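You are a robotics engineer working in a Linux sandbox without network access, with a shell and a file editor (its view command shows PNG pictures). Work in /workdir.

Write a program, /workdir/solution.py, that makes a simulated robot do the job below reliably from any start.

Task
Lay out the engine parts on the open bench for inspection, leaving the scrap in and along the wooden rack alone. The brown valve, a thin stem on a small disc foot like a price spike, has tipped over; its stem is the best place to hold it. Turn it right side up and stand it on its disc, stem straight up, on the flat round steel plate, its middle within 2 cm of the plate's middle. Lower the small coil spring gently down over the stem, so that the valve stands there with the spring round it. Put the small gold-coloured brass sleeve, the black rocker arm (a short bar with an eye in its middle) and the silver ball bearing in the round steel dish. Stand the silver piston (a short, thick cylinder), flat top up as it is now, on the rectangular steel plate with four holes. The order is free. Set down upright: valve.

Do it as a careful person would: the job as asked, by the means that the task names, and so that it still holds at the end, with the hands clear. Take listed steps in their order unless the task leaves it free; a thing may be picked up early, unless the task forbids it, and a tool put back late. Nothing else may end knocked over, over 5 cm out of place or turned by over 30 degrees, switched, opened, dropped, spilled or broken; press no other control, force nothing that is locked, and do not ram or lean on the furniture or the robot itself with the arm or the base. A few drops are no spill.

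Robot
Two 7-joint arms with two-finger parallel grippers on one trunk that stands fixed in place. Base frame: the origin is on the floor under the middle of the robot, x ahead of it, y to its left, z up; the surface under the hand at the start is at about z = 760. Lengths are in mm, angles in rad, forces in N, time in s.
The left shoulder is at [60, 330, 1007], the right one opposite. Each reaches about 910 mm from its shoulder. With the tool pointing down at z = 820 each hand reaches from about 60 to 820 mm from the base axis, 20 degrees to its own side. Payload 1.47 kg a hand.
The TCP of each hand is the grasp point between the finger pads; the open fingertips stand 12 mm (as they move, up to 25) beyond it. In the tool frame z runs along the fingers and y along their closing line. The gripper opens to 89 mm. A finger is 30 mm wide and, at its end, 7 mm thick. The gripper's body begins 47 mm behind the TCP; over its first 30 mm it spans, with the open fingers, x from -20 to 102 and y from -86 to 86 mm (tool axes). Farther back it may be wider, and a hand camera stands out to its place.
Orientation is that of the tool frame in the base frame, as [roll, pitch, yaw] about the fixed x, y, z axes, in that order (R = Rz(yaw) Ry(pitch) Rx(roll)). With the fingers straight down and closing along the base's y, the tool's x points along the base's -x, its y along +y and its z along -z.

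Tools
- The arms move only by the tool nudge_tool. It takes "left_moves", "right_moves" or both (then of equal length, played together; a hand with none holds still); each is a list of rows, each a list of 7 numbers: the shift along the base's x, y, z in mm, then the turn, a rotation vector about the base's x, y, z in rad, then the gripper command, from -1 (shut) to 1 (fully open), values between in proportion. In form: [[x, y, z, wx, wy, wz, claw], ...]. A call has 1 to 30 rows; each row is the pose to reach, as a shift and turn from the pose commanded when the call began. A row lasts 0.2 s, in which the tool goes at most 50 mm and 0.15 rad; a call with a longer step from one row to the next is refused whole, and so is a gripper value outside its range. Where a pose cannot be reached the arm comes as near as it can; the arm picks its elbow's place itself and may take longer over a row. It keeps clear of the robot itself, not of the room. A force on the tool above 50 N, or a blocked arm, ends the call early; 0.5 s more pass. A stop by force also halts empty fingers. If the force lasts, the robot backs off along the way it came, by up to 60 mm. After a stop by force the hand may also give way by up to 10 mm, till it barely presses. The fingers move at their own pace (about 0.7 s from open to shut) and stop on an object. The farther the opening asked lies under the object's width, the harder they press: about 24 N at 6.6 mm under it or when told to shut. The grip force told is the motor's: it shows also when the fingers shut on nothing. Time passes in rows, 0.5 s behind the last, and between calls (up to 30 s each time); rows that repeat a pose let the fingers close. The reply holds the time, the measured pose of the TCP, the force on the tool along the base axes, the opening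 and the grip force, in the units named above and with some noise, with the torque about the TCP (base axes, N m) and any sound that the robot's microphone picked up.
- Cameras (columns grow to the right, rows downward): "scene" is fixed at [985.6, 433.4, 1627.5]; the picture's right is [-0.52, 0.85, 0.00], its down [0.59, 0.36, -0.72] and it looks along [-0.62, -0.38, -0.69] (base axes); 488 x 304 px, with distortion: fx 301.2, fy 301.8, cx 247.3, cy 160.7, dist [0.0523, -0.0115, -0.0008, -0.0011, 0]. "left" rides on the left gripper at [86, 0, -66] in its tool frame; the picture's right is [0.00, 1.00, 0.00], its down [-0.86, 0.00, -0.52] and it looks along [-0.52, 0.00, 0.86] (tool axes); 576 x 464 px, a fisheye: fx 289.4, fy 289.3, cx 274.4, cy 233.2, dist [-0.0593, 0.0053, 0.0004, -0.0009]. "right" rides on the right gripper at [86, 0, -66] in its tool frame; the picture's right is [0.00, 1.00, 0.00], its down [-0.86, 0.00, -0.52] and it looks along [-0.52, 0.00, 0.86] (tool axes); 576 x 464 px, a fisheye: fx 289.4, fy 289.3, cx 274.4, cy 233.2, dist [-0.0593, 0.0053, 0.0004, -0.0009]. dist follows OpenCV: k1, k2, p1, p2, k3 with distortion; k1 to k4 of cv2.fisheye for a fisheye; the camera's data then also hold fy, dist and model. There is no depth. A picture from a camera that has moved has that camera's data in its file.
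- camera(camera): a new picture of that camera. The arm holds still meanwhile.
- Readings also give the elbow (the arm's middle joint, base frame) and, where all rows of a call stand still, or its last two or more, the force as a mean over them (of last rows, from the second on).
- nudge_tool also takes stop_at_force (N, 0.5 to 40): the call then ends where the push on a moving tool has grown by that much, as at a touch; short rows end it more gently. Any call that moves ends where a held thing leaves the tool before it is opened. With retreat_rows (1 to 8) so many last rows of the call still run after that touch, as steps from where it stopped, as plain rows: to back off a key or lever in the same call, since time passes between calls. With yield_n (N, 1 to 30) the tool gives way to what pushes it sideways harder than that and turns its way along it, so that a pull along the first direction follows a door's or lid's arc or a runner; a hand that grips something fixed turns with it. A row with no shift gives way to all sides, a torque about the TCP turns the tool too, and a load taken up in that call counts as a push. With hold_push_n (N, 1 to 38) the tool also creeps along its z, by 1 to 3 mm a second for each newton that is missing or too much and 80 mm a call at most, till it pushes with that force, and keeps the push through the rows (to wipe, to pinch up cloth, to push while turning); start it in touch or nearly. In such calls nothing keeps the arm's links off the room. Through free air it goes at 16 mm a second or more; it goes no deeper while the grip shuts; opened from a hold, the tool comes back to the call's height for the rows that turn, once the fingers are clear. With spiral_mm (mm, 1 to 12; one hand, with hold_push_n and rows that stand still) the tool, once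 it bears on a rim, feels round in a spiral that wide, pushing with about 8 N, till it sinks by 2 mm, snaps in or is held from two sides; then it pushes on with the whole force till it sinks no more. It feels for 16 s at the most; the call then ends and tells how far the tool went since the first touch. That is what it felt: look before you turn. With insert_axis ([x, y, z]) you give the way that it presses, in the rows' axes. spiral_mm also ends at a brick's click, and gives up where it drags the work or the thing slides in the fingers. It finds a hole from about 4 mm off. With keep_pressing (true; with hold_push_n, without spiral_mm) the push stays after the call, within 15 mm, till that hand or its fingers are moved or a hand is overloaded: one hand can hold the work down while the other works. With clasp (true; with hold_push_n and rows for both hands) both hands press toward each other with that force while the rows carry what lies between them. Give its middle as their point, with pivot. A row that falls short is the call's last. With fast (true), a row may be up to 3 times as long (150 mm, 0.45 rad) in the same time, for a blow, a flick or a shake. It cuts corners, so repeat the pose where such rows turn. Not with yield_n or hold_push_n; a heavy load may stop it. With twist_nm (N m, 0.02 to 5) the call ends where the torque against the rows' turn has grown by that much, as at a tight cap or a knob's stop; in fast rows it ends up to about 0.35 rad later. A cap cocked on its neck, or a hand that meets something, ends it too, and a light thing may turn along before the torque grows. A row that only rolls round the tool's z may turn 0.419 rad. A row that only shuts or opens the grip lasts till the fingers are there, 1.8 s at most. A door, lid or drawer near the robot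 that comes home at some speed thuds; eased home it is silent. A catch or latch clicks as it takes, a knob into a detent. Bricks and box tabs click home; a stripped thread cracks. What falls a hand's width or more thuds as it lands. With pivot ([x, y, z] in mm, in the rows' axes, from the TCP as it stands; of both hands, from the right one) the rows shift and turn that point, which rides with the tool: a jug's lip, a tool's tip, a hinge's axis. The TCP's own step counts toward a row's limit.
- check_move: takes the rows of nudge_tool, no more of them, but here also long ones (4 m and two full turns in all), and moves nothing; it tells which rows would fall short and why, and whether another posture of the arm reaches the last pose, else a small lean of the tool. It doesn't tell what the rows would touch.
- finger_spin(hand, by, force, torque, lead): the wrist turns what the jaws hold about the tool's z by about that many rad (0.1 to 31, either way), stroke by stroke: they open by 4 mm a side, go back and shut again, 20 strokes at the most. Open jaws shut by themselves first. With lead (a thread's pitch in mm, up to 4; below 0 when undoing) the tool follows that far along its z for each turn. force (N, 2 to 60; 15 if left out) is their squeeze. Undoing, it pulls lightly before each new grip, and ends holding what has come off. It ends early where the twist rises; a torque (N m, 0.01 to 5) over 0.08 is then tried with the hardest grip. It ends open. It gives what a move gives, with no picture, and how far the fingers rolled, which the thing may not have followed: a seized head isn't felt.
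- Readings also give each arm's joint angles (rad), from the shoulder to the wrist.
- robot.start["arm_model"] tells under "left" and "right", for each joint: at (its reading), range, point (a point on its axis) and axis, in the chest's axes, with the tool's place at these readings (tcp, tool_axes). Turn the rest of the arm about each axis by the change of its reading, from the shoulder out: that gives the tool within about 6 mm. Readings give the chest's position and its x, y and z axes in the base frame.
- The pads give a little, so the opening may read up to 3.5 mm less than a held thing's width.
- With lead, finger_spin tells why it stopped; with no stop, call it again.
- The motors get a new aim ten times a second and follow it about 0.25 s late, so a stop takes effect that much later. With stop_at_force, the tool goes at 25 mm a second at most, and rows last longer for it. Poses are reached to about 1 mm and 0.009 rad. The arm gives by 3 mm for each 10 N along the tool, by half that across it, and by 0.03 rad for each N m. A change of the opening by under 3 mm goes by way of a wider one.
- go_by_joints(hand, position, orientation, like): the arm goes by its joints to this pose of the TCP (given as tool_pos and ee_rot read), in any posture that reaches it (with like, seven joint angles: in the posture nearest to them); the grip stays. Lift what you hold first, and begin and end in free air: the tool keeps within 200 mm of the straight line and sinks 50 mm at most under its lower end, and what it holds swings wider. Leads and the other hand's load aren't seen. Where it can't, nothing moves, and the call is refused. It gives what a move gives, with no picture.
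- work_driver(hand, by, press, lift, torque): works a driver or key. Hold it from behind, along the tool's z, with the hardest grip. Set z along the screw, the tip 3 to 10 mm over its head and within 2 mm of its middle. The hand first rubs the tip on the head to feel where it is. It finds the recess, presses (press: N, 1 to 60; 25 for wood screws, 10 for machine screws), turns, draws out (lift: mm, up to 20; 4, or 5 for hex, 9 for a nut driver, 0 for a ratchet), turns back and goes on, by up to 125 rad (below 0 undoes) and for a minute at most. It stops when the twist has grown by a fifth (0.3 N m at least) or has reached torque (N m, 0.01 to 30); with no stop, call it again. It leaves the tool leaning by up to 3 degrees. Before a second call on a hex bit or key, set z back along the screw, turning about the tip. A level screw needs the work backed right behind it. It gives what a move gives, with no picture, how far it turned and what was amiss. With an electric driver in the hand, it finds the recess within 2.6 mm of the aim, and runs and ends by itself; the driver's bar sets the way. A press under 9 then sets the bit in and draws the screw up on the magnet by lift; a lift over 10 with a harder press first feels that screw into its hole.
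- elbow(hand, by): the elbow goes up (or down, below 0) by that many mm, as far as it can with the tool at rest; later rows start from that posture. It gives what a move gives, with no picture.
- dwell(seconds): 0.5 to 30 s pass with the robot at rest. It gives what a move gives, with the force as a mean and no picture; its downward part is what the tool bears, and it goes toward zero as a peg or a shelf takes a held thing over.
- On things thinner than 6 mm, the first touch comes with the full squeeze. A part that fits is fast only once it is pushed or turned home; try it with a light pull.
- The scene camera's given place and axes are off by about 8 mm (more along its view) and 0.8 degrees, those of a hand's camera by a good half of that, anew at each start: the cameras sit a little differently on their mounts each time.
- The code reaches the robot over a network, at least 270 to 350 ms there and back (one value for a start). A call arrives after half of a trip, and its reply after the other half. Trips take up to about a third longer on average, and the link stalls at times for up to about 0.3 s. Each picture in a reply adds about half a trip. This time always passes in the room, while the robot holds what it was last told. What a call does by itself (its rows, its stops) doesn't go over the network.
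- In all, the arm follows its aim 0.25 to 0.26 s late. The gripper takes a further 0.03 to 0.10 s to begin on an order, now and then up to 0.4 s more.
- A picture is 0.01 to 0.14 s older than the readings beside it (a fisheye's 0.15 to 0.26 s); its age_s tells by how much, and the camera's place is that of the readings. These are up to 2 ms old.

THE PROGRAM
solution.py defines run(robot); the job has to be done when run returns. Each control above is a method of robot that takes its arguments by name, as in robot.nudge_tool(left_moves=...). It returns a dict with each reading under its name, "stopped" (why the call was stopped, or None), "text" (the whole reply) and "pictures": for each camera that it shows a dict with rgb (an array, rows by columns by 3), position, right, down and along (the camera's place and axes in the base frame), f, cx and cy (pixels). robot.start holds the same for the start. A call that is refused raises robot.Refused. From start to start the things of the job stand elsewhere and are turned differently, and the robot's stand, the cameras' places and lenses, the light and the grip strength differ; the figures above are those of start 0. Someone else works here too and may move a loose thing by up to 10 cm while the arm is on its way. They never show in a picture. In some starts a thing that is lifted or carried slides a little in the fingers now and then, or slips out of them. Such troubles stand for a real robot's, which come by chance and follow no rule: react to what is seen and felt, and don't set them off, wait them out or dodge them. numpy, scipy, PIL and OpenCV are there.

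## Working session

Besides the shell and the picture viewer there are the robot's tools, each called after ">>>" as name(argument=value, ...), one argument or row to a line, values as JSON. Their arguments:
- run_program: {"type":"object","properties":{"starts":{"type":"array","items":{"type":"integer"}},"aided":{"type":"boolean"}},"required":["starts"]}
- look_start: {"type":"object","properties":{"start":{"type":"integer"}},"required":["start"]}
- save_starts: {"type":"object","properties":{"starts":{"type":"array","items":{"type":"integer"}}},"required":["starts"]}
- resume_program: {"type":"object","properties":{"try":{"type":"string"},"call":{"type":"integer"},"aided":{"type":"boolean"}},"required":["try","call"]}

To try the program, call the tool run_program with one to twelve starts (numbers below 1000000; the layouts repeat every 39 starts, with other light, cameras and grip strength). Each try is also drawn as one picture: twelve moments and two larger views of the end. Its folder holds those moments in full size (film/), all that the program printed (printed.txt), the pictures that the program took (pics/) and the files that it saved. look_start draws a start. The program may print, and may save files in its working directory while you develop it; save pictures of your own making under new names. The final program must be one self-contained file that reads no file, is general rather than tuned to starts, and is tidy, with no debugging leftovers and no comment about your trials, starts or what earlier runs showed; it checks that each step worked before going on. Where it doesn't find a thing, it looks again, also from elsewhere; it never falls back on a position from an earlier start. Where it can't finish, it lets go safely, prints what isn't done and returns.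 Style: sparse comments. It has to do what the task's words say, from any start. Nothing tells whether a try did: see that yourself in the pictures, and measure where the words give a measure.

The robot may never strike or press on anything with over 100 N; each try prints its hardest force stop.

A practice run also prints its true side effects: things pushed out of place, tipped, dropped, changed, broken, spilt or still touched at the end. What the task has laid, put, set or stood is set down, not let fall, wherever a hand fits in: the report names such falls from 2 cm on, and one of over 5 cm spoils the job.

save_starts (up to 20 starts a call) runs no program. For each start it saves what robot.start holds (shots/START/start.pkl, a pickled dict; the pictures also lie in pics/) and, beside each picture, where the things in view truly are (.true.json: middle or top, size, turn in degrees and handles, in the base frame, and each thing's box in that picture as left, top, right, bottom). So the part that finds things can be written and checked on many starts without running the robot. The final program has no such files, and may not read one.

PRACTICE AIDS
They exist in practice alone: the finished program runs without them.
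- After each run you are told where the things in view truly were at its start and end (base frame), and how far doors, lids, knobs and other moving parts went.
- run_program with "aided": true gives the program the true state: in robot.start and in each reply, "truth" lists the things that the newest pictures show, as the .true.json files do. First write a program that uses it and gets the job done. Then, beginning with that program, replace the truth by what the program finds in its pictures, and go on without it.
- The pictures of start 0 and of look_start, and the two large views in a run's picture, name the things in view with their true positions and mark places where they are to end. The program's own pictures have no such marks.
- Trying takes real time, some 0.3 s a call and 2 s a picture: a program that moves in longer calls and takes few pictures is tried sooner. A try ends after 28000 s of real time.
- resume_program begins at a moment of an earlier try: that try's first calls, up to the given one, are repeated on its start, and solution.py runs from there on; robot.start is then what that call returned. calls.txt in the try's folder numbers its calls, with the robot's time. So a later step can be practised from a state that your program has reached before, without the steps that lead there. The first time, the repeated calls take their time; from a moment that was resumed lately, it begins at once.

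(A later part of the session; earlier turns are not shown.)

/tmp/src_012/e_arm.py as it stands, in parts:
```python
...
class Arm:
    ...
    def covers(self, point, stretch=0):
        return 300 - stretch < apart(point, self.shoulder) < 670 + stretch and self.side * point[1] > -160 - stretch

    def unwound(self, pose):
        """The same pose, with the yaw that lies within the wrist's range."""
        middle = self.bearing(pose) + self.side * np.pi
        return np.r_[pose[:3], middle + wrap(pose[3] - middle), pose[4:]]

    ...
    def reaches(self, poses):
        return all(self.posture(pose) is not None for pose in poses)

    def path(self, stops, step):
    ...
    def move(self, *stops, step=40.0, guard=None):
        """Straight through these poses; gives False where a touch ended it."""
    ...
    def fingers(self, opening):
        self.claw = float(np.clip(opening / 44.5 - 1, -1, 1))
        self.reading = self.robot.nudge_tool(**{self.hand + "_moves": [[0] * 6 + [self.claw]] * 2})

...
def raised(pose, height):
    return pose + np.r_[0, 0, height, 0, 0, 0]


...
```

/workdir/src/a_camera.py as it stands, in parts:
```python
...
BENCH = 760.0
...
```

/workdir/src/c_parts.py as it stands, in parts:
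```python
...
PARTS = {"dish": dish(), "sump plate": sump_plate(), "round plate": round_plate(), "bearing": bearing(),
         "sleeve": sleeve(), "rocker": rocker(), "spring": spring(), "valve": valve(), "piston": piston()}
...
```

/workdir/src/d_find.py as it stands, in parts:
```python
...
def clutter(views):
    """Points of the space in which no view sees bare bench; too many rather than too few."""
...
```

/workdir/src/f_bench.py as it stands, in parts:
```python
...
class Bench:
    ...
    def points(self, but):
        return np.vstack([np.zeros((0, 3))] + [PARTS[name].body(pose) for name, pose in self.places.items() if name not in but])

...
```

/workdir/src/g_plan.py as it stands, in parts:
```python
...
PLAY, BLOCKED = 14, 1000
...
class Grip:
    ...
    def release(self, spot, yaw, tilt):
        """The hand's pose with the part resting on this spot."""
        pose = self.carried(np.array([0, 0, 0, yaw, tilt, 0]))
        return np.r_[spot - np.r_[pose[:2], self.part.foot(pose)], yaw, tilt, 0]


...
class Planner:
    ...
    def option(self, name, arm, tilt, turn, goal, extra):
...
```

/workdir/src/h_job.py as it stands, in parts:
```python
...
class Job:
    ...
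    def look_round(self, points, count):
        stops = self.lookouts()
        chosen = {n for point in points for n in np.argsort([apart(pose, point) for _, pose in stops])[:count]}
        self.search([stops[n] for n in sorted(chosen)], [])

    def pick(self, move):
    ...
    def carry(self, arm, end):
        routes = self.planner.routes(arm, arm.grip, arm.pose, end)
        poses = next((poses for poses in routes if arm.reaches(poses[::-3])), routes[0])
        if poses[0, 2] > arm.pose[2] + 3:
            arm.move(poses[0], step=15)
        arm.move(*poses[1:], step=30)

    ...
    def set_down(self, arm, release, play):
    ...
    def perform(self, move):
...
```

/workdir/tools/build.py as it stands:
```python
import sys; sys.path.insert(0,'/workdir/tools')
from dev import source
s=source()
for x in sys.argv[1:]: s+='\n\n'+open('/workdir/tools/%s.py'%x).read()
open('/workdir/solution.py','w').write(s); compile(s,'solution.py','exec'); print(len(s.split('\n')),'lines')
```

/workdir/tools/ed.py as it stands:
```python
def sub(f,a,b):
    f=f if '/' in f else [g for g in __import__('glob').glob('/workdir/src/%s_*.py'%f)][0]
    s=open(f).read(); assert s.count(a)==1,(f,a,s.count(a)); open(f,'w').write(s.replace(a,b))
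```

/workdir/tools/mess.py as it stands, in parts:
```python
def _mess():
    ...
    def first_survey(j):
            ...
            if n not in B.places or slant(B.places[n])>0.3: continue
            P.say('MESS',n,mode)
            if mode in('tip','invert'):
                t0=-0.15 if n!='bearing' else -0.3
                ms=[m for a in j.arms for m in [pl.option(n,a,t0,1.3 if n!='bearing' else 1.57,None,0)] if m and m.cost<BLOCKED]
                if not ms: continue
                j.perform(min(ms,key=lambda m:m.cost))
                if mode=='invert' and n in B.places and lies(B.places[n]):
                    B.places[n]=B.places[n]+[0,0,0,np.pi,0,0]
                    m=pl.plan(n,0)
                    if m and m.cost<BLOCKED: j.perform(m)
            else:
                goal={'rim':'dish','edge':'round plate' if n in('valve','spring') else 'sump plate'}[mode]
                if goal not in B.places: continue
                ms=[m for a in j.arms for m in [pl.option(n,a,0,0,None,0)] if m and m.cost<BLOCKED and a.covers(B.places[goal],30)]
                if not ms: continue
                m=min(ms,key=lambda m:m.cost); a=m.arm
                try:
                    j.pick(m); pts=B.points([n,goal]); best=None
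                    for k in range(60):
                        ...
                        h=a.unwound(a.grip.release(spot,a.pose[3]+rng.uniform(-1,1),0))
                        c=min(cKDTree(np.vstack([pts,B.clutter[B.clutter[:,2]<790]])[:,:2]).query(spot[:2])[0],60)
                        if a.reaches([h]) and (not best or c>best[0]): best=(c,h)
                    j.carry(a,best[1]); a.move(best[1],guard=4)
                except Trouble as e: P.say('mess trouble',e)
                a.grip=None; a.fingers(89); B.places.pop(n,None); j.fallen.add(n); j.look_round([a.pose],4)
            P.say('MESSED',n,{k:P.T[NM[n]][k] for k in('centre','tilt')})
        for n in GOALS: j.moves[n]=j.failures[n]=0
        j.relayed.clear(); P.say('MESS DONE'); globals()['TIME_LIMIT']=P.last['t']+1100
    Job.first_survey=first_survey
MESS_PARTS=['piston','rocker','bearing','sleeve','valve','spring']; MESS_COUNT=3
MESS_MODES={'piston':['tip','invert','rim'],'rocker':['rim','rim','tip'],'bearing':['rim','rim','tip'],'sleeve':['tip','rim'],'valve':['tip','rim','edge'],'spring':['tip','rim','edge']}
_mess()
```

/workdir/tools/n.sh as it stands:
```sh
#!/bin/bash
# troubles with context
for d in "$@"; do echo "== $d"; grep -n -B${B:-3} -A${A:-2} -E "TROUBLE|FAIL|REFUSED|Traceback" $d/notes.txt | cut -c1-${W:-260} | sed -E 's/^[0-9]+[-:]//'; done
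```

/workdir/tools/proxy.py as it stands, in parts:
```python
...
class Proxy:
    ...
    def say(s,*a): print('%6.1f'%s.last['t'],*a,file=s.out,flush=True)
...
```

```bash
cd /workdir && tail -1 /tmp/m1.txt; B=2 A=2 W=230 tools/n.sh runs/013_start{111,133,37,66,34,32} | sed -E 's/(dish|sump plate|round plate|bearing|sleeve|rocker|piston|spring|valve) [01]\.[0-9]+  \|//g'
```

```text
013_start66
== runs/013_start111
 361.6    lower 0.4 xy [ 0.5 -0.2] F [0.5, 0.0, 0.8]
 365.7    sighted spring L0.87 e[-0.2 -0.4  0.1] dt0 pic 40
 365.7    sighted FAIL valve L0.06 e[0.3 1.  0.1] dt0 pic 40
 385.2 UPDATE 4 views:    bearing 0.58 e[-0.2 -0.9  0. ] dt0 | sleeve 0.65 e[ 1.  -0.4  0. ] dt0 |  valve 0.75 e[0.3 1.  0.1] dt0 |  bearing 0.58 e[-0
 431.9 UPDATE 8 views:  sleeve 0.57 e[ 0.9 -0.2  0. ] dt0 | sleeve 0.57 e[ 0.9 -0.2  0. ] dt0 cpu 172
== runs/013_start133
 153.6    sighted bearing L1.01 e[ 1.3 -0.5  0. ] dt0 pic 21
 162.2    lower 0.2 xy [ 0.4 -0.6] F [-0.5, 0.5, -0.7]
 162.2    sighted FAIL bearing L-0.69 e[ -0.7 -63.5   0. ] dt0 pic 22
 162.2   TROUBLE in pick the bearing is not where it was
 181.9 UPDATE 4 views:  bearing 0.78 e[-0.2 -0.5  0. ] dt0 |   valve 1.02 e[-1.2  1.2 -0.5] dt-0 cpu 59
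 181.9 MOVE bearing right -> None cost 44 [ 397. -224.  786.] -2.62 0.00 [496. 156. 786.] -2.36 0.00 (42, 14, 0) cpu 64
--
 294.4    opening 21.6
 299.1   ! nudge_tool stopped in row 7 (left hand): the held thing left the tool; the commanded pose is now the measured one []
 299.1   TROUBLE in carry the sleeve slipped out of the fingers
 322.3 UPDATE 4 views:    rocker 0.35 e[ 0.3  0.4 -3. ] dt0 | valve 1.09 e[-1.5  0.9 -0.6] dt-1 |  rocker 0.35 e[ 0.3  0.4 -3. ] dt0 cpu 89
 343.6 UPDATE 6 views: rocker 0.72 e[-0.1  0.8 -3. ] dt0 cpu 95
--
 372.3    opening 21.7
 379.5   ! nudge_tool stopped in row 19 (left hand): the held thing left the tool; the commanded pose is now the measured one []
 379.5   TROUBLE in carry the sleeve slipped out of the fingers
 398.0 UPDATE 4 views:       valve 1.09 e[-1.8  1.3 -0.1] dt-1 | piston 1.39  cpu 110
 398.0 MOVE sleeve left -> None cost 33 [481. 169. 789.] 2.36 0.00 [470. 260. 789.] 2.36 0.00 (22, 14, 0) cpu 115
== runs/013_start37
 174.4    opening 41.9
 180.9   ! nudge_tool stopped in row 19 (right hand): the held thing left the tool; the commanded pose is now the measured one []
 180.9   TROUBLE in carry the bearing slipped out of the fingers
 206.7 UPDATE 4 views:      rocker 0.64 e[-0.8 -1.  -3. ] dt0 |  piston 1.14  cpu 52
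 206.7 MOVE bearing left -> dish cost 5 [ 477. -121.  786.] 2.09 0.00 [429. 233. 790.] 0.87 0.00 (42, 14, 0) cpu 52
--
 232.3    opening 41.1
 236.8   ! nudge_tool stopped in row 7 (left hand): the held thing left the tool; the commanded pose is now the measured one []
 236.8   TROUBLE in carry the bearing slipped out of the fingers
 258.9 UPDATE 4 views:      rocker 0.57 e[-0.7 -0.7 -3. ] dt0 |  piston 1.13  cpu 65
 258.9 MOVE bearing left -> dish cost 6 [482. -93. 786.] 2.62 0.00 [429. 233. 790.] 4.02 0.00 (42, 14, 0) cpu 65
 280.0    sighted bearing L0.94 e[-1.   0.2  0. ] dt0 pic 33
 288.7    lower 0.2 xy [ 0.4 -0.5] F [0.2, -0.4, 0.5]
 288.7    sighted FAIL bearing L-0.70 e[66.  34.2  0. ] dt0 pic 34
 288.7   TROUBLE in pick the bearing is not where it was
 309.2 UPDATE 4 views:  sump plate 0.78 e[-0.6 -0.1  0. ] dt0 |    rocker 0.41 e[-0.1 -0.8 -3. ] dt0 |  piston 1.06  cpu 77
 309.2 MOVE bearing left -> dish cost 8 [ 415. -127.  786.] 1.83 0.00 [429. 234. 790.] 0.79 0.00 (42, 14, 0) cpu 77
== runs/013_start66
 129.3    opening 22.1
 133.0   ! nudge_tool stopped in row 7 (left hand): the held thing left the tool; the commanded pose is now the measured one []
 133.0   TROUBLE in carry the rocker slipped out of the fingers
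 149.9 UPDATE 4 views:     rocker 0.59 e[-1.3  0.5 -3. ] dt-90 |   rocker 0.94 e[-2.4  0.9 -0.3] dt0 cpu 54
 149.9 MOVE rocker left -> dish cost 3 [435. 336. 787.] 1.49 0.00 [475. 219. 791.] 1.48 0.00 (22, 14, 0) cpu 54
--
 228.2    opening 41.9
 232.8   ! nudge_tool stopped in row 9 (right hand): the held thing left the tool; the commanded pose is now the measured one []
 232.8   TROUBLE in carry the bearing slipped out of the fingers
 254.7 UPDATE 4 views:   valve 1.14  cpu 73
 254.7 MOVE bearing right -> None cost 41 [ 504. -333.  786.] -2.88 0.00 [470.  78. 786.] -2.88 0.00 (42, 14, 0) cpu 85
== runs/013_start34
 127.4    sighted rocker L0.91 e[-2.2 -0.5 -3. ] dt0 pic 18
 130.0    opening 21.9
 135.3   TROUBLE in carry the rocker slipped out of the fingers
 158.9 UPDATE 4 views:        piston 1.16  cpu 44
 158.9 MOVE rocker left -> dish cost 1 [450. 166. 787.] 2.91 0.00 [426.  26. 791.] 2.88 0.00 (22, 14, 0) cpu 44
== runs/013_start32
 125.1    sighted rocker L1.03 e[-1.  -0.2 -3. ] dt0 pic 19
 133.4    lower 0.1 xy [-0.3 -0.5] F [0.1, -0.5, 0.0]
 133.4    sighted FAIL rocker L1.03 e[22.  83.8 -3. ] dt0 pic 20
 133.4   TROUBLE in pick the rocker is not where it was
 152.4 UPDATE 4 views:     piston 1.33  cpu 50
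 152.4 MOVE rocker left -> dish cost 7 [478. 281. 787.] 3.27 0.00 [346. 326. 791.] 3.23 0.00 (22, 14, 0) cpu 50
```

```bash
cd /workdir && export OMP_NUM_THREADS=1 OPENBLAS_NUM_THREADS=1; python3 - <<'E'
import sys; sys.path.insert(0,'tools')
from ed import sub
f='/workdir/tools/mess.py'
sub(f,'''            else:
                goal=''','''            elif mode=='wall':
                c=B.places['dish']; pts=np.vstack([B.points([n,'dish']),B.clutter[B.clutter[:,2]<800]]); tree=cKDTree(pts[:,:2]); R={'rocker':10.7}.get(n,PARTS[n].radius)
                ms=[m for a in j.arms for m in [pl.option(n,a,0,0,'sump plate' if 0 else None,0)] if m and m.cost<BLOCKED and m.hold.width!=60 and a.covers(c,0)]
                if not ms: P.say('no wall'); continue
                m=min(ms,key=lambda m:m.cost); a=m.arm; best=None
                try:
                    j.pick(m)
                    for ang in np.arange(0,6.28,.1):
                        u=np.array([np.cos(ang),np.sin(ang),0]); spot=np.r_[c[:2],BENCH]+u*(92+R)
                        for yaw in (ang+np.pi/2,ang-np.pi/2):
                            h=a.unwound(a.grip.release(spot,yaw,0)); cl=min(tree.query((spot+u*d)[:2])[0] for d in (-25,0,30,50))
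                            if spot[0]>290 and a.reaches([h,h+np.r_[u*45,0,0,0],h-np.r_[u*25,0,0,0]]) and (not best or cl>best[0]): best=(cl,h,u,spot)
                    cl,h,u,spot=best; P.say('wall clearance',cl); j.carry(a,h); j.set_down(a,h,PLAY)
                    top=np.r_[spot[:2]+u[:2]*(R+18),BENCH+120,h[3:]]; a.move(top); a.fingers(0); low=top.copy(); low[2]=BENCH+29; a.move(low,step=10)
                    end=low.copy(); end[:2]=c[:2]+u[:2]*(50+.46*min(PARTS[n].height,26)+1+2*R+8); a.move(end,step=3); a.move(end+np.r_[u*12,0,0,0]); a.move(raised(a.pose,90))
                except Trouble as e: P.say('mess trouble',e)
                a.grip=None; a.fingers(89); B.places.pop(n,None); j.look_round([a.pose],4)
            else:
                goal=''')
s=open(f).read(); s=s[:s.index('MESS_PARTS=[')]+'''MESS_PARTS=['piston','rocker','bearing','sleeve','valve','spring']; MESS_COUNT=3
MESS_MODES={'piston':['tip','invert','invert'],'rocker':['wall','wall','rim'],'bearing':['wall','rim'],'sleeve':['tip','wall','rim'],'valve':['wall','rim','edge'],'spring':['wall','rim','edge']}
_mess()
'''
s=s.replace("B.places[n]=B.places[n]+[0,0,0,np.pi,0,0]","B.places[n]=B.places[n]+[0,0,0,np.pi,0,0]; B.trusted.pop(n,None)").replace("if m and m.cost<BLOCKED: j.perform(m)\n","if m and m.cost<BLOCKED: j.perform(m); B.places.pop(n,None); B.trusted.pop(n,None); j.look_round([m.arm.pose],4)\n")
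s=s.replace("P.last['t']+1100","P.last['t']+900")
open(f,'w').write(s)
E
python3 tools/build.py proxy mess spy
```

```text
1585 lines
```

>>> run_program(
  starts=[107,65,67,69,70,71,73,76,77,49],
  aided=true,
)

```text
start 107: the program ran to its end; ended at 731 s after 274 calls; force stops 0; side effects: none; picture: runs/014_start107/film.png
truly, at the start (base frame, mm): burnt valve middle [457.0, -70.0, 795.0], turned -90.0 degrees; thrust plate middle [380.0, 157.0, 763.0], turned 97.0 degrees; valve spring middle [413.0, -318.0, 778.0], turned 85.0 degrees; brass bush middle [427.0, 18.0, 770.0], turned 0.0 degrees; steel parts dish middle [565.0, 221.0, 773.0], turned 73.0 degrees; rocker arm middle [488.0, 391.0, 771.0], turned -112.0 degrees; piston middle [494.0, 63.0, 782.0], turned 165.0 degrees; sump plate middle [739.0, 191.0, 764.0], turned 106.0 degrees; ball bearing middle [658.0, -328.0, 766.0], turned -117.0 degrees
truly, at the end (base frame, mm): burnt valve middle [381.0, 157.0, 801.0], turned -60.0 degrees; thrust plate middle [380.0, 157.0, 763.0], turned 96.0 degrees; valve spring middle [383.0, 158.0, 787.0], turned 83.0 degrees; brass bush middle [550.0, 202.0, 774.0], turned -16.0 degrees; steel parts dish middle [563.0, 223.0, 773.0], turned 73.0 degrees; rocker arm middle [545.0, 241.0, 775.0], turned -141.0 degrees; piston middle [738.0, 190.0, 790.0], turned 56.0 degrees; sump plate middle [739.0, 191.0, 764.0], turned 106.0 degrees; ball bearing middle [583.0, 219.0, 770.0], turned -77.0 degrees; alternator pulley middle [297.0, 866.0, 878.0], turned to -0.0 degrees (shut 0.0, open 360.0)
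truly, parts that move: alternator pulley turns from 0 (shut) to 360 (open) degrees: -0 at the start, -0 to -0 on the way, -0 at the end; carton flap turns from 0 (shut) to 150 (open) degrees: -0 at the start, -0 to -0 on the way, -0 at the end; degreaser spray bottle trigger turns from 0 (shut) to 20 (open) degrees: -0 at the start, -0 to -0 on the way, -0 at the end
All parts are laid out.

start 65: the simulator could not run this start; take another

start 67: the simulator could not run this start; take another

start 69: the program ran to its end; ended at 673 s after 250 calls; force stops 0; side effects: none; picture: runs/014_start69/film.png
truly, at the start (base frame, mm): burnt valve middle [407.0, -70.0, 795.0], turned -90.0 degrees; thrust plate middle [294.0, 149.0, 763.0], turned -166.0 degrees; valve spring middle [477.0, 75.0, 778.0], turned -73.0 degrees; brass bush middle [415.0, -289.0, 770.0], turned 177.0 degrees; steel parts dish middle [546.0, 249.0, 773.0], turned -162.0 degrees; rocker arm middle [285.0, 270.0, 771.0], turned 17.0 degrees; piston middle [451.0, -133.0, 782.0], turned 93.0 degrees; sump plate middle [696.0, 215.0, 764.0], turned -88.0 degrees; ball bearing middle [487.0, -402.0, 766.0], turned -6.0 degrees
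truly, at the end (base frame, mm): thrust plate middle [294.0, 149.0, 763.0], turned -166.0 degrees; valve spring middle [295.0, 150.0, 787.0], turned -52.0 degrees; brass bush middle [567.0, 263.0, 774.0], turned -134.0 degrees; steel parts dish middle [547.0, 249.0, 773.0], turned -162.0 degrees; rocker arm middle [555.0, 223.0, 775.0], turned 17.0 degrees; piston middle [695.0, 214.0, 790.0], turned 93.0 degrees; sump plate middle [696.0, 215.0, 764.0], turned -88.0 degrees; ball bearing middle [529.0, 260.0, 770.0], turned 4.0 degrees; alternator pulley middle [247.0, 866.0, 878.0], turned to -0.0 degrees (shut 0.0, open 360.0)
truly, parts that move: alternator pulley turns from 0 (shut) to 360 (open) degrees: -0 at the start, -0 to -0 on the way, -0 at the end; carton flap turns from 0 (shut) to 150 (open) degrees: -0 at the start, -0 to -0 on the way, -0 at the end; degreaser spray bottle trigger turns from 0 (shut) to 20 (open) degrees: -0 at the start, -0 to -0 on the way, -0 at the end
Looking again: the valve slipped out of the fingers
All parts are laid out.

start 70: the simulator could not run this start; take another

start 71: the program ran to its end; ended at 604 s after 228 calls; force stops 0; side effects: none; picture: runs/014_start71/film.png
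truly, at the start (base frame, mm): burnt valve middle [407.0, -70.0, 795.0], turned -90.0 degrees; thrust plate middle [423.0, 24.0, 763.0], turned -74.0 degrees; valve spring middle [512.0, -280.0, 778.0], turned 143.0 degrees; brass bush middle [368.0, -86.0, 770.0], turned 9.0 degrees; steel parts dish middle [345.0, 349.0, 773.0], turned 139.0 degrees; rocker arm middle [501.0, 364.0, 771.0], turned 6.0 degrees; piston middle [518.0, 17.0, 782.0], turned -99.0 degrees; sump plate middle [664.0, 159.0, 764.0], turned 108.0 degrees; ball bearing middle [609.0, -369.0, 766.0], turned -107.0 degrees
truly, at the end (base frame, mm): burnt valve middle [425.0, 23.0, 801.0], turned -29.0 degrees; thrust plate middle [423.0, 24.0, 763.0], turned -74.0 degrees; valve spring middle [425.0, 25.0, 787.0], turned 143.0 degrees; brass bush middle [367.0, 356.0, 775.0], turned -11.0 degrees; steel parts dish middle [344.0, 348.0, 773.0], turned 140.0 degrees; rocker arm middle [346.0, 322.0, 775.0], turned 4.0 degrees; piston middle [663.0, 159.0, 790.0], turned -99.0 degrees; sump plate middle [664.0, 159.0, 764.0], turned 108.0 degrees; ball bearing middle [326.0, 362.0, 770.0], turned -97.0 degrees; alternator pulley middle [247.0, 866.0, 878.0], turned to -0.0 degrees (shut 0.0, open 360.0)
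truly, parts that move: alternator pulley turns from 0 (shut) to 360 (open) degrees: -0 at the start, -0 to -0 on the way, -0 at the end; carton flap turns from 0 (shut) to 150 (open) degrees: -0 at the start, -0 to -0 on the way, -0 at the end; degreaser spray bottle trigger turns from 0 (shut) to 20 (open) degrees: -0 at the start, -0 to -0 on the way, -0 at the end
Looking again: the sleeve is not where it was
All parts are laid out.

start 73: the program ran to its end; ended at 577 s after 222 calls; force stops 0; side effects: none; picture: runs/014_start73/film.png
truly, at the start (base frame, mm): burnt valve middle [407.0, -70.0, 795.0], turned -90.0 degrees; thrust plate middle [321.0, 96.0, 763.0], turned -105.0 degrees; valve spring middle [396.0, -302.0, 778.0], turned -141.0 degrees; brass bush middle [433.0, -231.0, 770.0], turned 153.0 degrees; steel parts dish middle [481.0, 126.0, 773.0], turned 170.0 degrees; rocker arm middle [274.0, 294.0, 771.0], turned -9.0 degrees; piston middle [562.0, 14.0, 782.0], turned 86.0 degrees; sump plate middle [639.0, 187.0, 764.0], turned 86.0 degrees; ball bearing middle [478.0, -138.0, 766.0], turned 57.0 degrees
truly, at the end (base frame, mm): burnt valve middle [322.0, 95.0, 801.0], turned -74.0 degrees; thrust plate middle [321.0, 96.0, 763.0], turned -105.0 degrees; valve spring middle [323.0, 97.0, 787.0], turned -171.0 degrees; brass bush middle [508.0, 127.0, 774.0], turned -45.0 degrees; steel parts dish middle [481.0, 126.0, 773.0], turned 170.0 degrees; rocker arm middle [478.0, 103.0, 775.0], turned -12.0 degrees; piston middle [638.0, 187.0, 790.0], turned 60.0 degrees; sump plate middle [639.0, 187.0, 764.0], turned 86.0 degrees; ball bearing middle [472.0, 145.0, 770.0], turned 67.0 degrees
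truly, parts that move: alternator pulley turns from 0 (shut) to 360 (open) degrees: -0 at the start, -0 to -0 on the way, -0 at the end; carton flap turns from 0 (shut) to 150 (open) degrees: -0 at the start, -0 to -0 on the way, -0 at the end; degreaser spray bottle trigger turns from 0 (shut) to 20 (open) degrees: -0 at the start, -0 to -0 on the way, -0 at the end
Looking again: the sleeve is not where it was
All parts are laid out.

start 76: the program ran to its end; ended at 1154 s after 386 calls; force stops 0; side effects: none; picture: runs/014_start76/film.png
truly, at the start (base frame, mm): burnt valve middle [407.0, -70.0, 795.0], turned -90.0 degrees; thrust plate middle [421.0, 28.0, 763.0], turned 143.0 degrees; valve spring middle [408.0, -372.0, 778.0], turned -121.0 degrees; brass bush middle [380.0, 126.0, 770.0], turned 8.0 degrees; steel parts dish middle [441.0, 248.0, 773.0], turned -64.0 degrees; rocker arm middle [319.0, 425.0, 771.0], turned -82.0 degrees; piston middle [542.0, 39.0, 782.0], turned -4.0 degrees; sump plate middle [657.0, 191.0, 764.0], turned 18.0 degrees; ball bearing middle [510.0, -347.0, 766.0], turned -142.0 degrees
truly, at the end (base frame, mm): burnt valve middle [422.0, 29.0, 801.0], turned -75.0 degrees; thrust plate middle [421.0, 28.0, 763.0], turned 143.0 degrees; valve spring middle [422.0, 30.0, 787.0], turned -121.0 degrees; brass bush middle [462.0, 257.0, 774.0], turned 68.0 degrees; steel parts dish middle [444.0, 240.0, 773.0], turned -61.0 degrees; rocker arm middle [456.0, 215.0, 775.0], turned 29.0 degrees; piston middle [657.0, 192.0, 790.0], turned -135.0 degrees; sump plate middle [657.0, 191.0, 764.0], turned 18.0 degrees; ball bearing middle [424.0, 247.0, 770.0], turned -97.0 degrees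; alternator pulley middle [247.0, 866.0, 878.0], turned to -0.0 degrees (shut 0.0, open 360.0)
truly, parts that move: alternator pulley turns from 0 (shut) to 360 (open) degrees: -0 at the start, -0 to -0 on the way, -0 at the end; carton flap turns from 0 (shut) to 150 (open) degrees: -0 at the start, -0 to -0 on the way, -0 at the end; degreaser spray bottle trigger turns from 0 (shut) to 20 (open) degrees: -0 at the start, -0 to -0 on the way, -0 at the end
Looking again: the piston is not where it was
Looking again: the bearing is not where it was
All parts are laid out.

start 77: the simulator could not run this start; take another

start 49: the program ran to its end; ended at 1081 s after 357 calls; force stops 0; side effects: none; picture: runs/014_start49/film.png
truly, at the start (base frame, mm): burnt valve middle [407.0, -70.0, 795.0], turned -90.0 degrees; thrust plate middle [313.0, -124.0, 763.0], turned 132.0 degrees; valve spring middle [459.0, -89.0, 778.0], turned 72.0 degrees; brass bush middle [609.0, -160.0, 770.0], turned -48.0 degrees; steel parts dish middle [418.0, 120.0, 773.0], turned -14.0 degrees; rocker arm middle [466.0, 278.0, 771.0], turned -15.0 degrees; piston middle [546.0, 198.0, 782.0], turned -173.0 degrees; sump plate middle [575.0, 111.0, 764.0], turned 2.0 degrees; ball bearing middle [450.0, -209.0, 766.0], turned 94.0 degrees
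truly, at the end (base frame, mm): burnt valve middle [314.0, -125.0, 801.0], turned -44.0 degrees; thrust plate middle [313.0, -124.0, 763.0], turned 132.0 degrees; valve spring middle [315.0, -127.0, 787.0], turned -113.0 degrees; brass bush middle [474.0, 48.0, 775.0], turned 79.0 degrees; steel parts dish middle [437.0, 48.0, 773.0], turned -13.0 degrees; rocker arm middle [431.0, 23.0, 775.0], turned -12.0 degrees; piston middle [575.0, 111.0, 790.0], turned -115.0 degrees; sump plate middle [575.0, 111.0, 764.0], turned 2.0 degrees; ball bearing middle [435.0, 56.0, 770.0], turned -1.0 degrees
truly, parts that move: alternator pulley turns from 0 (shut) to 360 (open) degrees: -0 at the start, -0 to -0 on the way, -0 at the end; carton flap turns from 0 (shut) to 150 (open) degrees: -0 at the start, -0 to -0 on the way, -0 at the end; degreaser spray bottle trigger turns from 0 (shut) to 20 (open) degrees: -0 at the start, -0 to -0 on the way, -0 at the end
Looking again: the piston slipped out of the fingers
Looking again: the sleeve is not where it was
All parts are laid out.
```

```bash
cd /workdir; ls -d runs/014*; ls runs/014_start65 2>/dev/null | head; free -m; for s in 107 69 71 73 76 49; do echo "== $s"; grep -E "MESS|MOVE|TROUBLE|FAIL|wall|mess|UPDATE" runs/014_start$s/notes.txt | sed -E 's/(dish|sump plate|round plate|bearing|sleeve|rocker|piston|spring|valve) [01]\.[0-9]+  (\||cpu)//g; s/ cpu [0-9]+//; s/ +/ /g' | grep -v -E "views: *[0-9]*$" | cut -c1-170; done
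```

```text
runs/014_start107
runs/014_start49
runs/014_start65
runs/014_start67
runs/014_start69
runs/014_start70
runs/014_start71
runs/014_start73
runs/014_start76
runs/014_start77
notes.txt
pics
printed.txt
solution.py
               total        used        free      shared  buff/cache   available
Mem:            3987         283        3789          13          76        3703
Swap:              0           0           0
== 107
 41.0 UPDATE 12 views: bearing 0.74 e[-1.3 0.1 0. ] dt0 | 35
 41.0 MESS rocker wall
 88.6 sighted FAIL rocker L0.97 e[-29.2 65. -3. ] dt0 pic 14
 88.6 TROUBLE in pick the rocker is not where it was
 88.6 mess trouble the rocker is not where it was
 105.0 MESSED rocker {'centre': [517.0, 326.0, 771.0], 'tilt': 0}
 105.0 MESS bearing rim
 105.0 MESS piston invert
 105.0 MOVE piston left -> None cost 12 [495. 61. 796.] 2.36 -0.15 [646. 63. 797.] 2.09 1.15 (52, 14, 0)
 145.6 MOVE piston left -> None cost 35 [652. 47. 804.] 2.09 -0.15 [542. 37. 788.] 2.09 1.15 (52, 14, 0)
 203.1 UPDATE 4 views: bearing 0.79 e[0.1 1.2 0. ] dt0 | piston 1.05 e[-0.1 -0.1 0.5] dt0
 203.1 MESSED piston {'centre': [550.0, 21.0, 782.0], 'tilt': 180}
 203.1 MESS DONE
 203.1 MOVE piston right -> None cost 44 [552. 24. 796.] -2.09 -0.30 [ 522. -143. 790.] -1.57 1.27 (52, 14, 0)
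 255.3 MOVE piston right -> None cost 68 [ 521. -128. 799.] -1.56 -0.24 [ 522. -143. 786.] -1.57 1.33 (52, 14, 0)
 299.3 MOVE piston left -> sump plate cost 0 [ 523. -130. 796.] 2.09 0.00 [739. 190. 804.] 2.09 0.00 (52, 14, 0)
 340.8 MOVE rocker left -> dish cost 4 [517. 325. 787.] 0.77 0.00 [548. 237. 791.] 0.79 0.00 (22, 14, 0)
 384.0 MOVE bearing right -> None cost 46 [ 658. -327. 786.] -0.26 0.00 [574. 78. 786.] -0.26 0.00 (42, 14, 0)
 453.9 MOVE bearing left -> dish cost 2 [575. 79. 786.] 2.36 0.00 [584. 221. 790.] 3.06 0.00 (42, 14, 0)
 508.5 MOVE sleeve left -> dish cost 26 [427. 18. 789.] 3.93 0.00 [549. 200. 793.] 3.66 0.00 (22, 14, 0)
 565.0 MOVE valve left -> round plate cost 1 [457. -69. 820.] 2.09 0.00 [379. 157. 826.] 2.62 0.00 (5, 14, 0)
 618.3 MOVE spring right -> valve cost 0 [ 413. -318. 798.] -2.88 0.00 [381. 156. 807.] -2.88 0.00 (23, 14, 0)
 716.2 UPDATE 5 views: valve 0.75 e[-2.5 -0.2 0.3] dt1 | 167
== 69
 41.5 MESS bearing rim
 41.5 MESS rocker wall
 41.5 no wall
 41.5 MESS spring wall
 93.2 wall clearance 143.57904678031989
 139.5 MESSED spring {'centre': [515.0, 184.0, 778.0], 'tilt': 0}
 139.5 MESS DONE
 139.5 MOVE piston left -> sump plate cost 0 [ 451. -134. 796.] 1.83 0.00 [695. 214. 804.] 1.83 0.00 (52, 14, 0)
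 185.1 MOVE rocker left -> dish cost 37 [289. 270. 790.] 3.47 -0.20 [557. 228. 794.] 3.49 -0.20 (22, 14, 0)
 222.9 MOVE bearing right -> None cost 43 [ 487. -402. 786.] -2.88 0.00 [548. 104. 786.] -2.88 0.00 (42, 14, 0)
 268.8 MOVE bearing left -> dish cost 2 [548. 103. 786.] 2.36 0.00 [529. 259. 790.] 2.53 0.00 (42, 14, 0)
 309.3 MOVE sleeve right -> None cost 41 [ 415. -290. 789.] -2.62 0.00 [522. 104. 789.] -2.62 0.00 (22, 14, 0)
 362.8 MOVE sleeve left -> dish cost 23 [522. 104. 789.] 2.36 0.00 [567. 262. 793.] 3.22 0.00 (22, 14, 0)
 421.0 MOVE valve left -> round plate cost 3 [407. -70. 820.] 1.83 0.00 [294. 148. 826.] 3.40 0.00 (5, 14, 0)
 450.4 TROUBLE in carry the valve slipped out of the fingers
 485.5 UPDATE 4 views: dish 0.78 e[-0.5 -0.2 0. ] dt0 | bearing 0.72 e[-0.4 -1.1 0. ] dt0 | 139
 485.5 MOVE valve left -> round plate cost 3 [405. -68. 820.] 1.83 0.00 [294. 148. 826.] 3.40 0.00 (5, 14, 0)
 542.5 MOVE spring right -> valve cost 31 [511. 176. 798.] -2.09 0.00 [291. 141. 807.] -2.09 0.00 (23, 8, 8)
 656.6 UPDATE 6 views: valve 0.75 e[-0.3 -1.4 0.2] dt1 | 164
== 71
 41.1 MESS valve rim
 99.0 TROUBLE in carry the valve slipped out of the fingers
 99.0 mess trouble the valve slipped out of the fingers
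 115.4 MESSED valve {'centre': [464.0, 239.0, 795.0], 'tilt': 0}
 115.4 MESS sleeve tip
 115.4 MOVE sleeve left -> None cost 18 [369. -88. 789.] 1.83 -0.15 [392. 216. 780.] 4.71 1.15 (22, 14, 0)
 162.8 sighted FAIL sleeve L0.01 e[-0.1 7.8 2. ] dt-16 pic 22
 182.9 UPDATE 4 views: sleeve 1.25 e[-0.6 -0.1 3.2] dt-14 | 57
 182.9 MESSED sleeve {'centre': [392.0, 226.0, 771.0], 'tilt': 90}
 182.9 MESS bearing rim
 182.9 MESS DONE
 182.9 MOVE piston left -> sump plate cost 0 [517. 17. 796.] 2.09 0.00 [663. 159. 804.] 2.09 0.00 (52, 14, 0)
 219.8 MOVE rocker left -> dish cost 22 [500. 364. 787.] 3.26 0.00 [346. 325. 791.] 3.23 0.00 (22, 14, 0)
 255.2 MOVE bearing right -> None cost 52 [ 608. -369. 786.] -5.24 0.00 [444. 156. 786.] -4.97 0.00 (42, 14, 0)
 306.7 MOVE bearing left -> dish cost 7 [446. 156. 786.] 2.36 0.00 [329. 361. 790.] 2.36 0.00 (42, 14, 0)
 359.6 MOVE sleeve left -> dish cost 24 [394. 226. 791.] 3.15 0.00 [364. 356. 794.] 6.10 0.00 (22, 14, 0)
 414.5 MOVE valve left -> round plate cost 0 [462. 239. 820.] 2.62 0.00 [422. 23. 826.] 2.62 0.00 (5, 14, 0)
 466.5 MOVE spring right -> valve cost 0 [ 512. -280. 798.] -2.62 0.00 [423. 23. 807.] -2.62 0.00 (23, 14, 0)
 578.1 UPDATE 8 views: sleeve 1.23 e[-0.2 0. -0.2] dt0 | valve 0.75 e[-0.5 0.1 0.2] dt1 | 163
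== 73
 43.0 MESS sleeve rim
 119.3 MESSED sleeve {'centre': [404.0, 196.0, 770.0], 'tilt': 180}
 119.3 MESS piston tip
 119.3 MOVE piston left -> None cost 22 [563. 12. 796.] 2.36 -0.15 [467. 272. 797.] 1.83 1.15 (52, 14, 0)
 161.1 MESSED piston {'centre': [474.0, 257.0, 787.0], 'tilt': 90}
 161.1 MESS rocker wall
 161.1 no wall
 161.1 MESS DONE
 161.1 MOVE piston left -> None cost 36 [472. 262. 805.] 5.01 -0.15 [525. 326. 788.] 4.97 1.15 (52, 14, 0)
 199.1 MOVE piston left -> sump plate cost 6 [520. 339. 796.] 0.79 0.00 [639. 187. 804.] 0.79 0.00 (52, 14, 0)
 237.4 MOVE rocker left -> dish cost 37 [278. 293. 790.] 2.99 -0.20 [482. 102. 794.] 2.97 -0.20 (22, 14, 0)
 275.0 MOVE bearing left -> dish cost 6 [ 478. -138. 786.] 1.83 0.00 [473. 145. 790.] 2.01 0.00 (42, 14, 0)
 318.9 MOVE sleeve left -> dish cost 23 [404. 196. 789.] 2.36 0.00 [507. 128. 793.] 2.70 0.00 (22, 14, 0)
 370.9 sighted FAIL sleeve L-0.12 e[-0.7 0.7 0. ] dt-180 pic 42
 403.1 MOVE valve left -> round plate cost 0 [407. -70. 820.] 1.83 0.00 [321. 96. 826.] 1.83 0.00 (5, 14, 0)
 457.2 MOVE spring right -> valve cost 1 [ 396. -302. 798.] -2.62 0.00 [322. 96. 807.] -3.14 0.00 (23, 14, 0)
== 76
 41.2 MESS rocker wall
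 91.1 wall clearance 150.64704718073955
 136.9 UPDATE 4 views: rocker 0.68 e[-0.7 0.7 -3. ] dt0 | rocker 0.72 e[-1.2 1. -0.3] dt90
 152.6 UPDATE 6 views: rocker 0.48 e[-0.7 0.3 -3. ] dt0 | rocker 0.48 e[-0.7 0.3 -3. ] dt0
 188.3 UPDATE 14 views: rocker 0.48 e[-0.7 0.3 -3. ] dt0 | rocker 0.51 e[ 0.7 3. -0.3] dt90
 218.9 UPDATE 16 views: rocker 0.44 e[-0.7 0.2 -3. ] dt0 | rocker 0.44 e[-0.7 0.2 -3. ] dt0
 276.8 UPDATE 28 views: rocker 0.44 e[-0.7 0.2 -3. ] dt0 | rocker 0.44 e[-0.7 0.2 -3. ] dt0
 304.5 UPDATE 30 views: rocker 0.46 e[-0.7 -0.1 -3. ] dt0 | rocker 0.46 e[-0.7 -0.1 -3. ] dt0
 304.5 MESSED rocker {'centre': [421.0, 309.0, 771.0], 'tilt': 0}
 304.5 MESS piston invert
 304.5 MOVE piston left -> None cost 9 [543. 37. 796.] 2.36 -0.15 [568. 89. 797.] 2.09 1.15 (52, 14, 0)
 360.2 sighted FAIL piston L0.04 e[ 15.8 -29.6 9.1] dt-106 pic 48
 407.1 UPDATE 4 views: piston 1.06 e[-0.6 -0.1 0.5] dt0
 407.1 MESSED piston {'centre': [559.0, 107.0, 782.0], 'tilt': 180}
 407.1 MESS spring rim
 407.1 MESS DONE
 407.1 MOVE piston right -> None cost 46 [556. 110. 796.] -1.05 -0.30 [ 473. -143. 790.] -1.31 1.27 (52, 14, 0)
 479.2 MOVE piston left -> None cost 132 [ 471. -130. 800.] 1.85 0.00 [548. 130. 800.] 1.57 0.00 (52, 14, 0)
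 540.1 MOVE piston left -> None cost 36 [548. 135. 799.] 4.69 -0.30 [665. 78. 787.] 3.14 1.27 (52, 14, 0)
 594.5 MOVE piston left -> sump plate cost 2 [679. 78. 796.] 1.31 0.00 [656. 190. 804.] 1.31 0.00 (52, 14, 0)
 648.1 MOVE rocker left -> None cost 101 [413. 322. 787.] 2.08 0.35 [359. 377. 787.] 2.09 0.35 (60, 8, 8)
 701.0 MOVE rocker left -> dish cost 2 [365. 363. 787.] 3.67 0.00 [453. 224. 791.] 3.67 0.00 (22, 14, 0)
 751.2 MOVE bearing right -> None cost 41 [ 509. -347. 786.] -2.88 0.00 [496. 104. 786.] -2.88 0.00 (42, 14, 0)
 810.4 MOVE bearing left -> dish cost 2 [496. 104. 786.] 2.36 0.00 [424. 245. 790.] 2.79 0.00 (42, 14, 0)
 837.6 sighted FAIL bearing L-0.74 e[-45.9 65.2 0. ] dt0 pic 82
 837.6 TROUBLE in pick the bearing is not where it was
 874.2 MOVE bearing left -> dish cost 6 [542. 39. 786.] 2.09 0.00 [424. 246. 790.] 2.79 0.00 (42, 14, 0)
 930.8 MOVE sleeve left -> dish cost 20 [380. 125. 789.] 2.36 0.00 [460. 256. 793.] 3.39 0.00 (22, 14, 0)
 982.9 MOVE valve left -> round plate cost 0 [407. -69. 820.] 1.83 0.00 [421. 27. 826.] 1.83 0.00 (5, 14, 0)
1032.6 MOVE spring right -> valve cost 0 [ 408. -371. 798.] -2.88 0.00 [421. 27. 807.] -2.88 0.00 (23, 14, 0)
1138.5 UPDATE 7 views: valve 0.75 e[-2.6 -1. 0.1] dt0 | 261
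== 49
 44.7 UPDATE 12 views: spring 0.75 e[ 0.6 -0.4 0. ] dt0 | 37
 44.7 MESS piston invert
 44.7 MOVE piston left -> None cost 10 [548. 196. 796.] 2.36 -0.15 [565. 243. 797.] 2.36 1.15 (52, 14, 0)
 113.5 MOVE piston left -> None cost 33 [577. 235. 805.] 2.37 -0.15 [574. 248. 788.] 4.71 1.15 (52, 14, 0)
 173.1 UPDATE 4 views: piston 0.93 e[0. 0.2 0.5] dt0
 173.1 MESSED piston {'centre': [574.0, 266.0, 782.0], 'tilt': 180}
 173.1 MESS spring rim
 220.7 UPDATE 4 views: spring 0.63 e[ 0.2 -0.4 0.5] dt0 | piston 1.09 e[ 0.9 -1.2 0.5] dt0 | spring 0.64 e[ 1. -2. -1.4] dt-5
 242.4 UPDATE 6 views: spring 0.73 e[ 0.5 -0.9 0.5] dt0
 242.4 MESSED spring {'centre': [496.0, -6.0, 771.0], 'tilt': 90}
 242.4 MESS bearing rim
 296.0 UPDATE 4 views: spring 0.97 e[0. 0. 0.5] dt0 | piston 1.12 e[ 1. -1.2 0.5] dt0 | bearing 0.73 e[1.2 0.6 1.8] dt0
 296.0 MESSED bearing {'centre': [368.0, 36.0, 781.0], 'tilt': 60}
 296.0 MESS DONE
 296.0 MOVE piston left -> None cost 40 [579. 263. 796.] 2.62 -0.30 [577. 273. 790.] 4.97 1.27 (52, 14, 0)
 346.0 MOVE piston left -> None cost 75 [575. 290. 799.] 4.96 -0.30 [603. 273. 787.] 4.97 1.27 (52, 14, 0)
 410.3 MOVE piston left -> sump plate cost 2 [602. 286. 796.] 1.57 0.00 [576. 111. 804.] 1.57 0.00 (52, 14, 0)
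 446.9 TROUBLE in carry the piston slipped out of the fingers
 481.2 UPDATE 4 views: bearing 1.03 e[1. 0.6 1.8] dt1 | spring 0.90 e[ 0.3 -1.1 0.5] dt0 | 177
 481.2 MOVE piston left -> sump plate cost 0 [592. 211. 796.] 2.62 0.00 [576. 110. 804.] 2.62 0.00 (52, 14, 0)
 542.2 MOVE rocker left -> dish cost 0 [467. 278. 787.] 2.88 0.00 [433. 24. 791.] 2.88 0.00 (22, 14, 0)
 598.4 MOVE bearing right -> dish cost 46 [361. 35. 798.] -3.00 0.00 [427. 71. 800.] -4.27 0.00 (42, 8, 8)
 658.8 MOVE sleeve right -> dish cost 31 [ 609. -162. 789.] -1.05 0.00 [462. 47. 793.] -0.45 0.00 (22, 14, 0)
 718.2 sighted FAIL sleeve L1.00 e[-9.7 2.9 -1. ] dt-90 pic 68
 751.0 UPDATE 4 views: sleeve 0.78 e[ 0.8 -0.2 -0.2] dt0 | spring 0.81 e[ 0.6 -0.6 0.5] dt0 | 205
 751.0 MOVE valve left -> round plate cost 1 [407. -70. 820.] 1.83 0.00 [ 314. -124. 826.] 2.36 0.00 (5, 14, 0)
 809.9 MOVE spring left -> None cost 135 [499. -11. 788.] 2.28 0.00 [ 422. -103. 788.] 3.40 0.00 (23, 14, 0)
 888.8 MOVE spring right -> None cost 37 [ 428. -101. 790.] -2.87 -0.28 [ 427. -120. 788.] -1.05 1.27 (23, 14, 0)
 953.3 MOVE spring left -> valve cost 3 [ 418. -105. 798.] 1.83 0.00 [ 314. -126. 807.] 3.14 0.00 (23, 14, 0)
1060.4 UPDATE 6 views: sleeve 1.24 e[ 0.4 -0.4 -0.2] dt0 | valve 0.75 e[ 2.4 -1.3 0.3] dt1 | 276
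```

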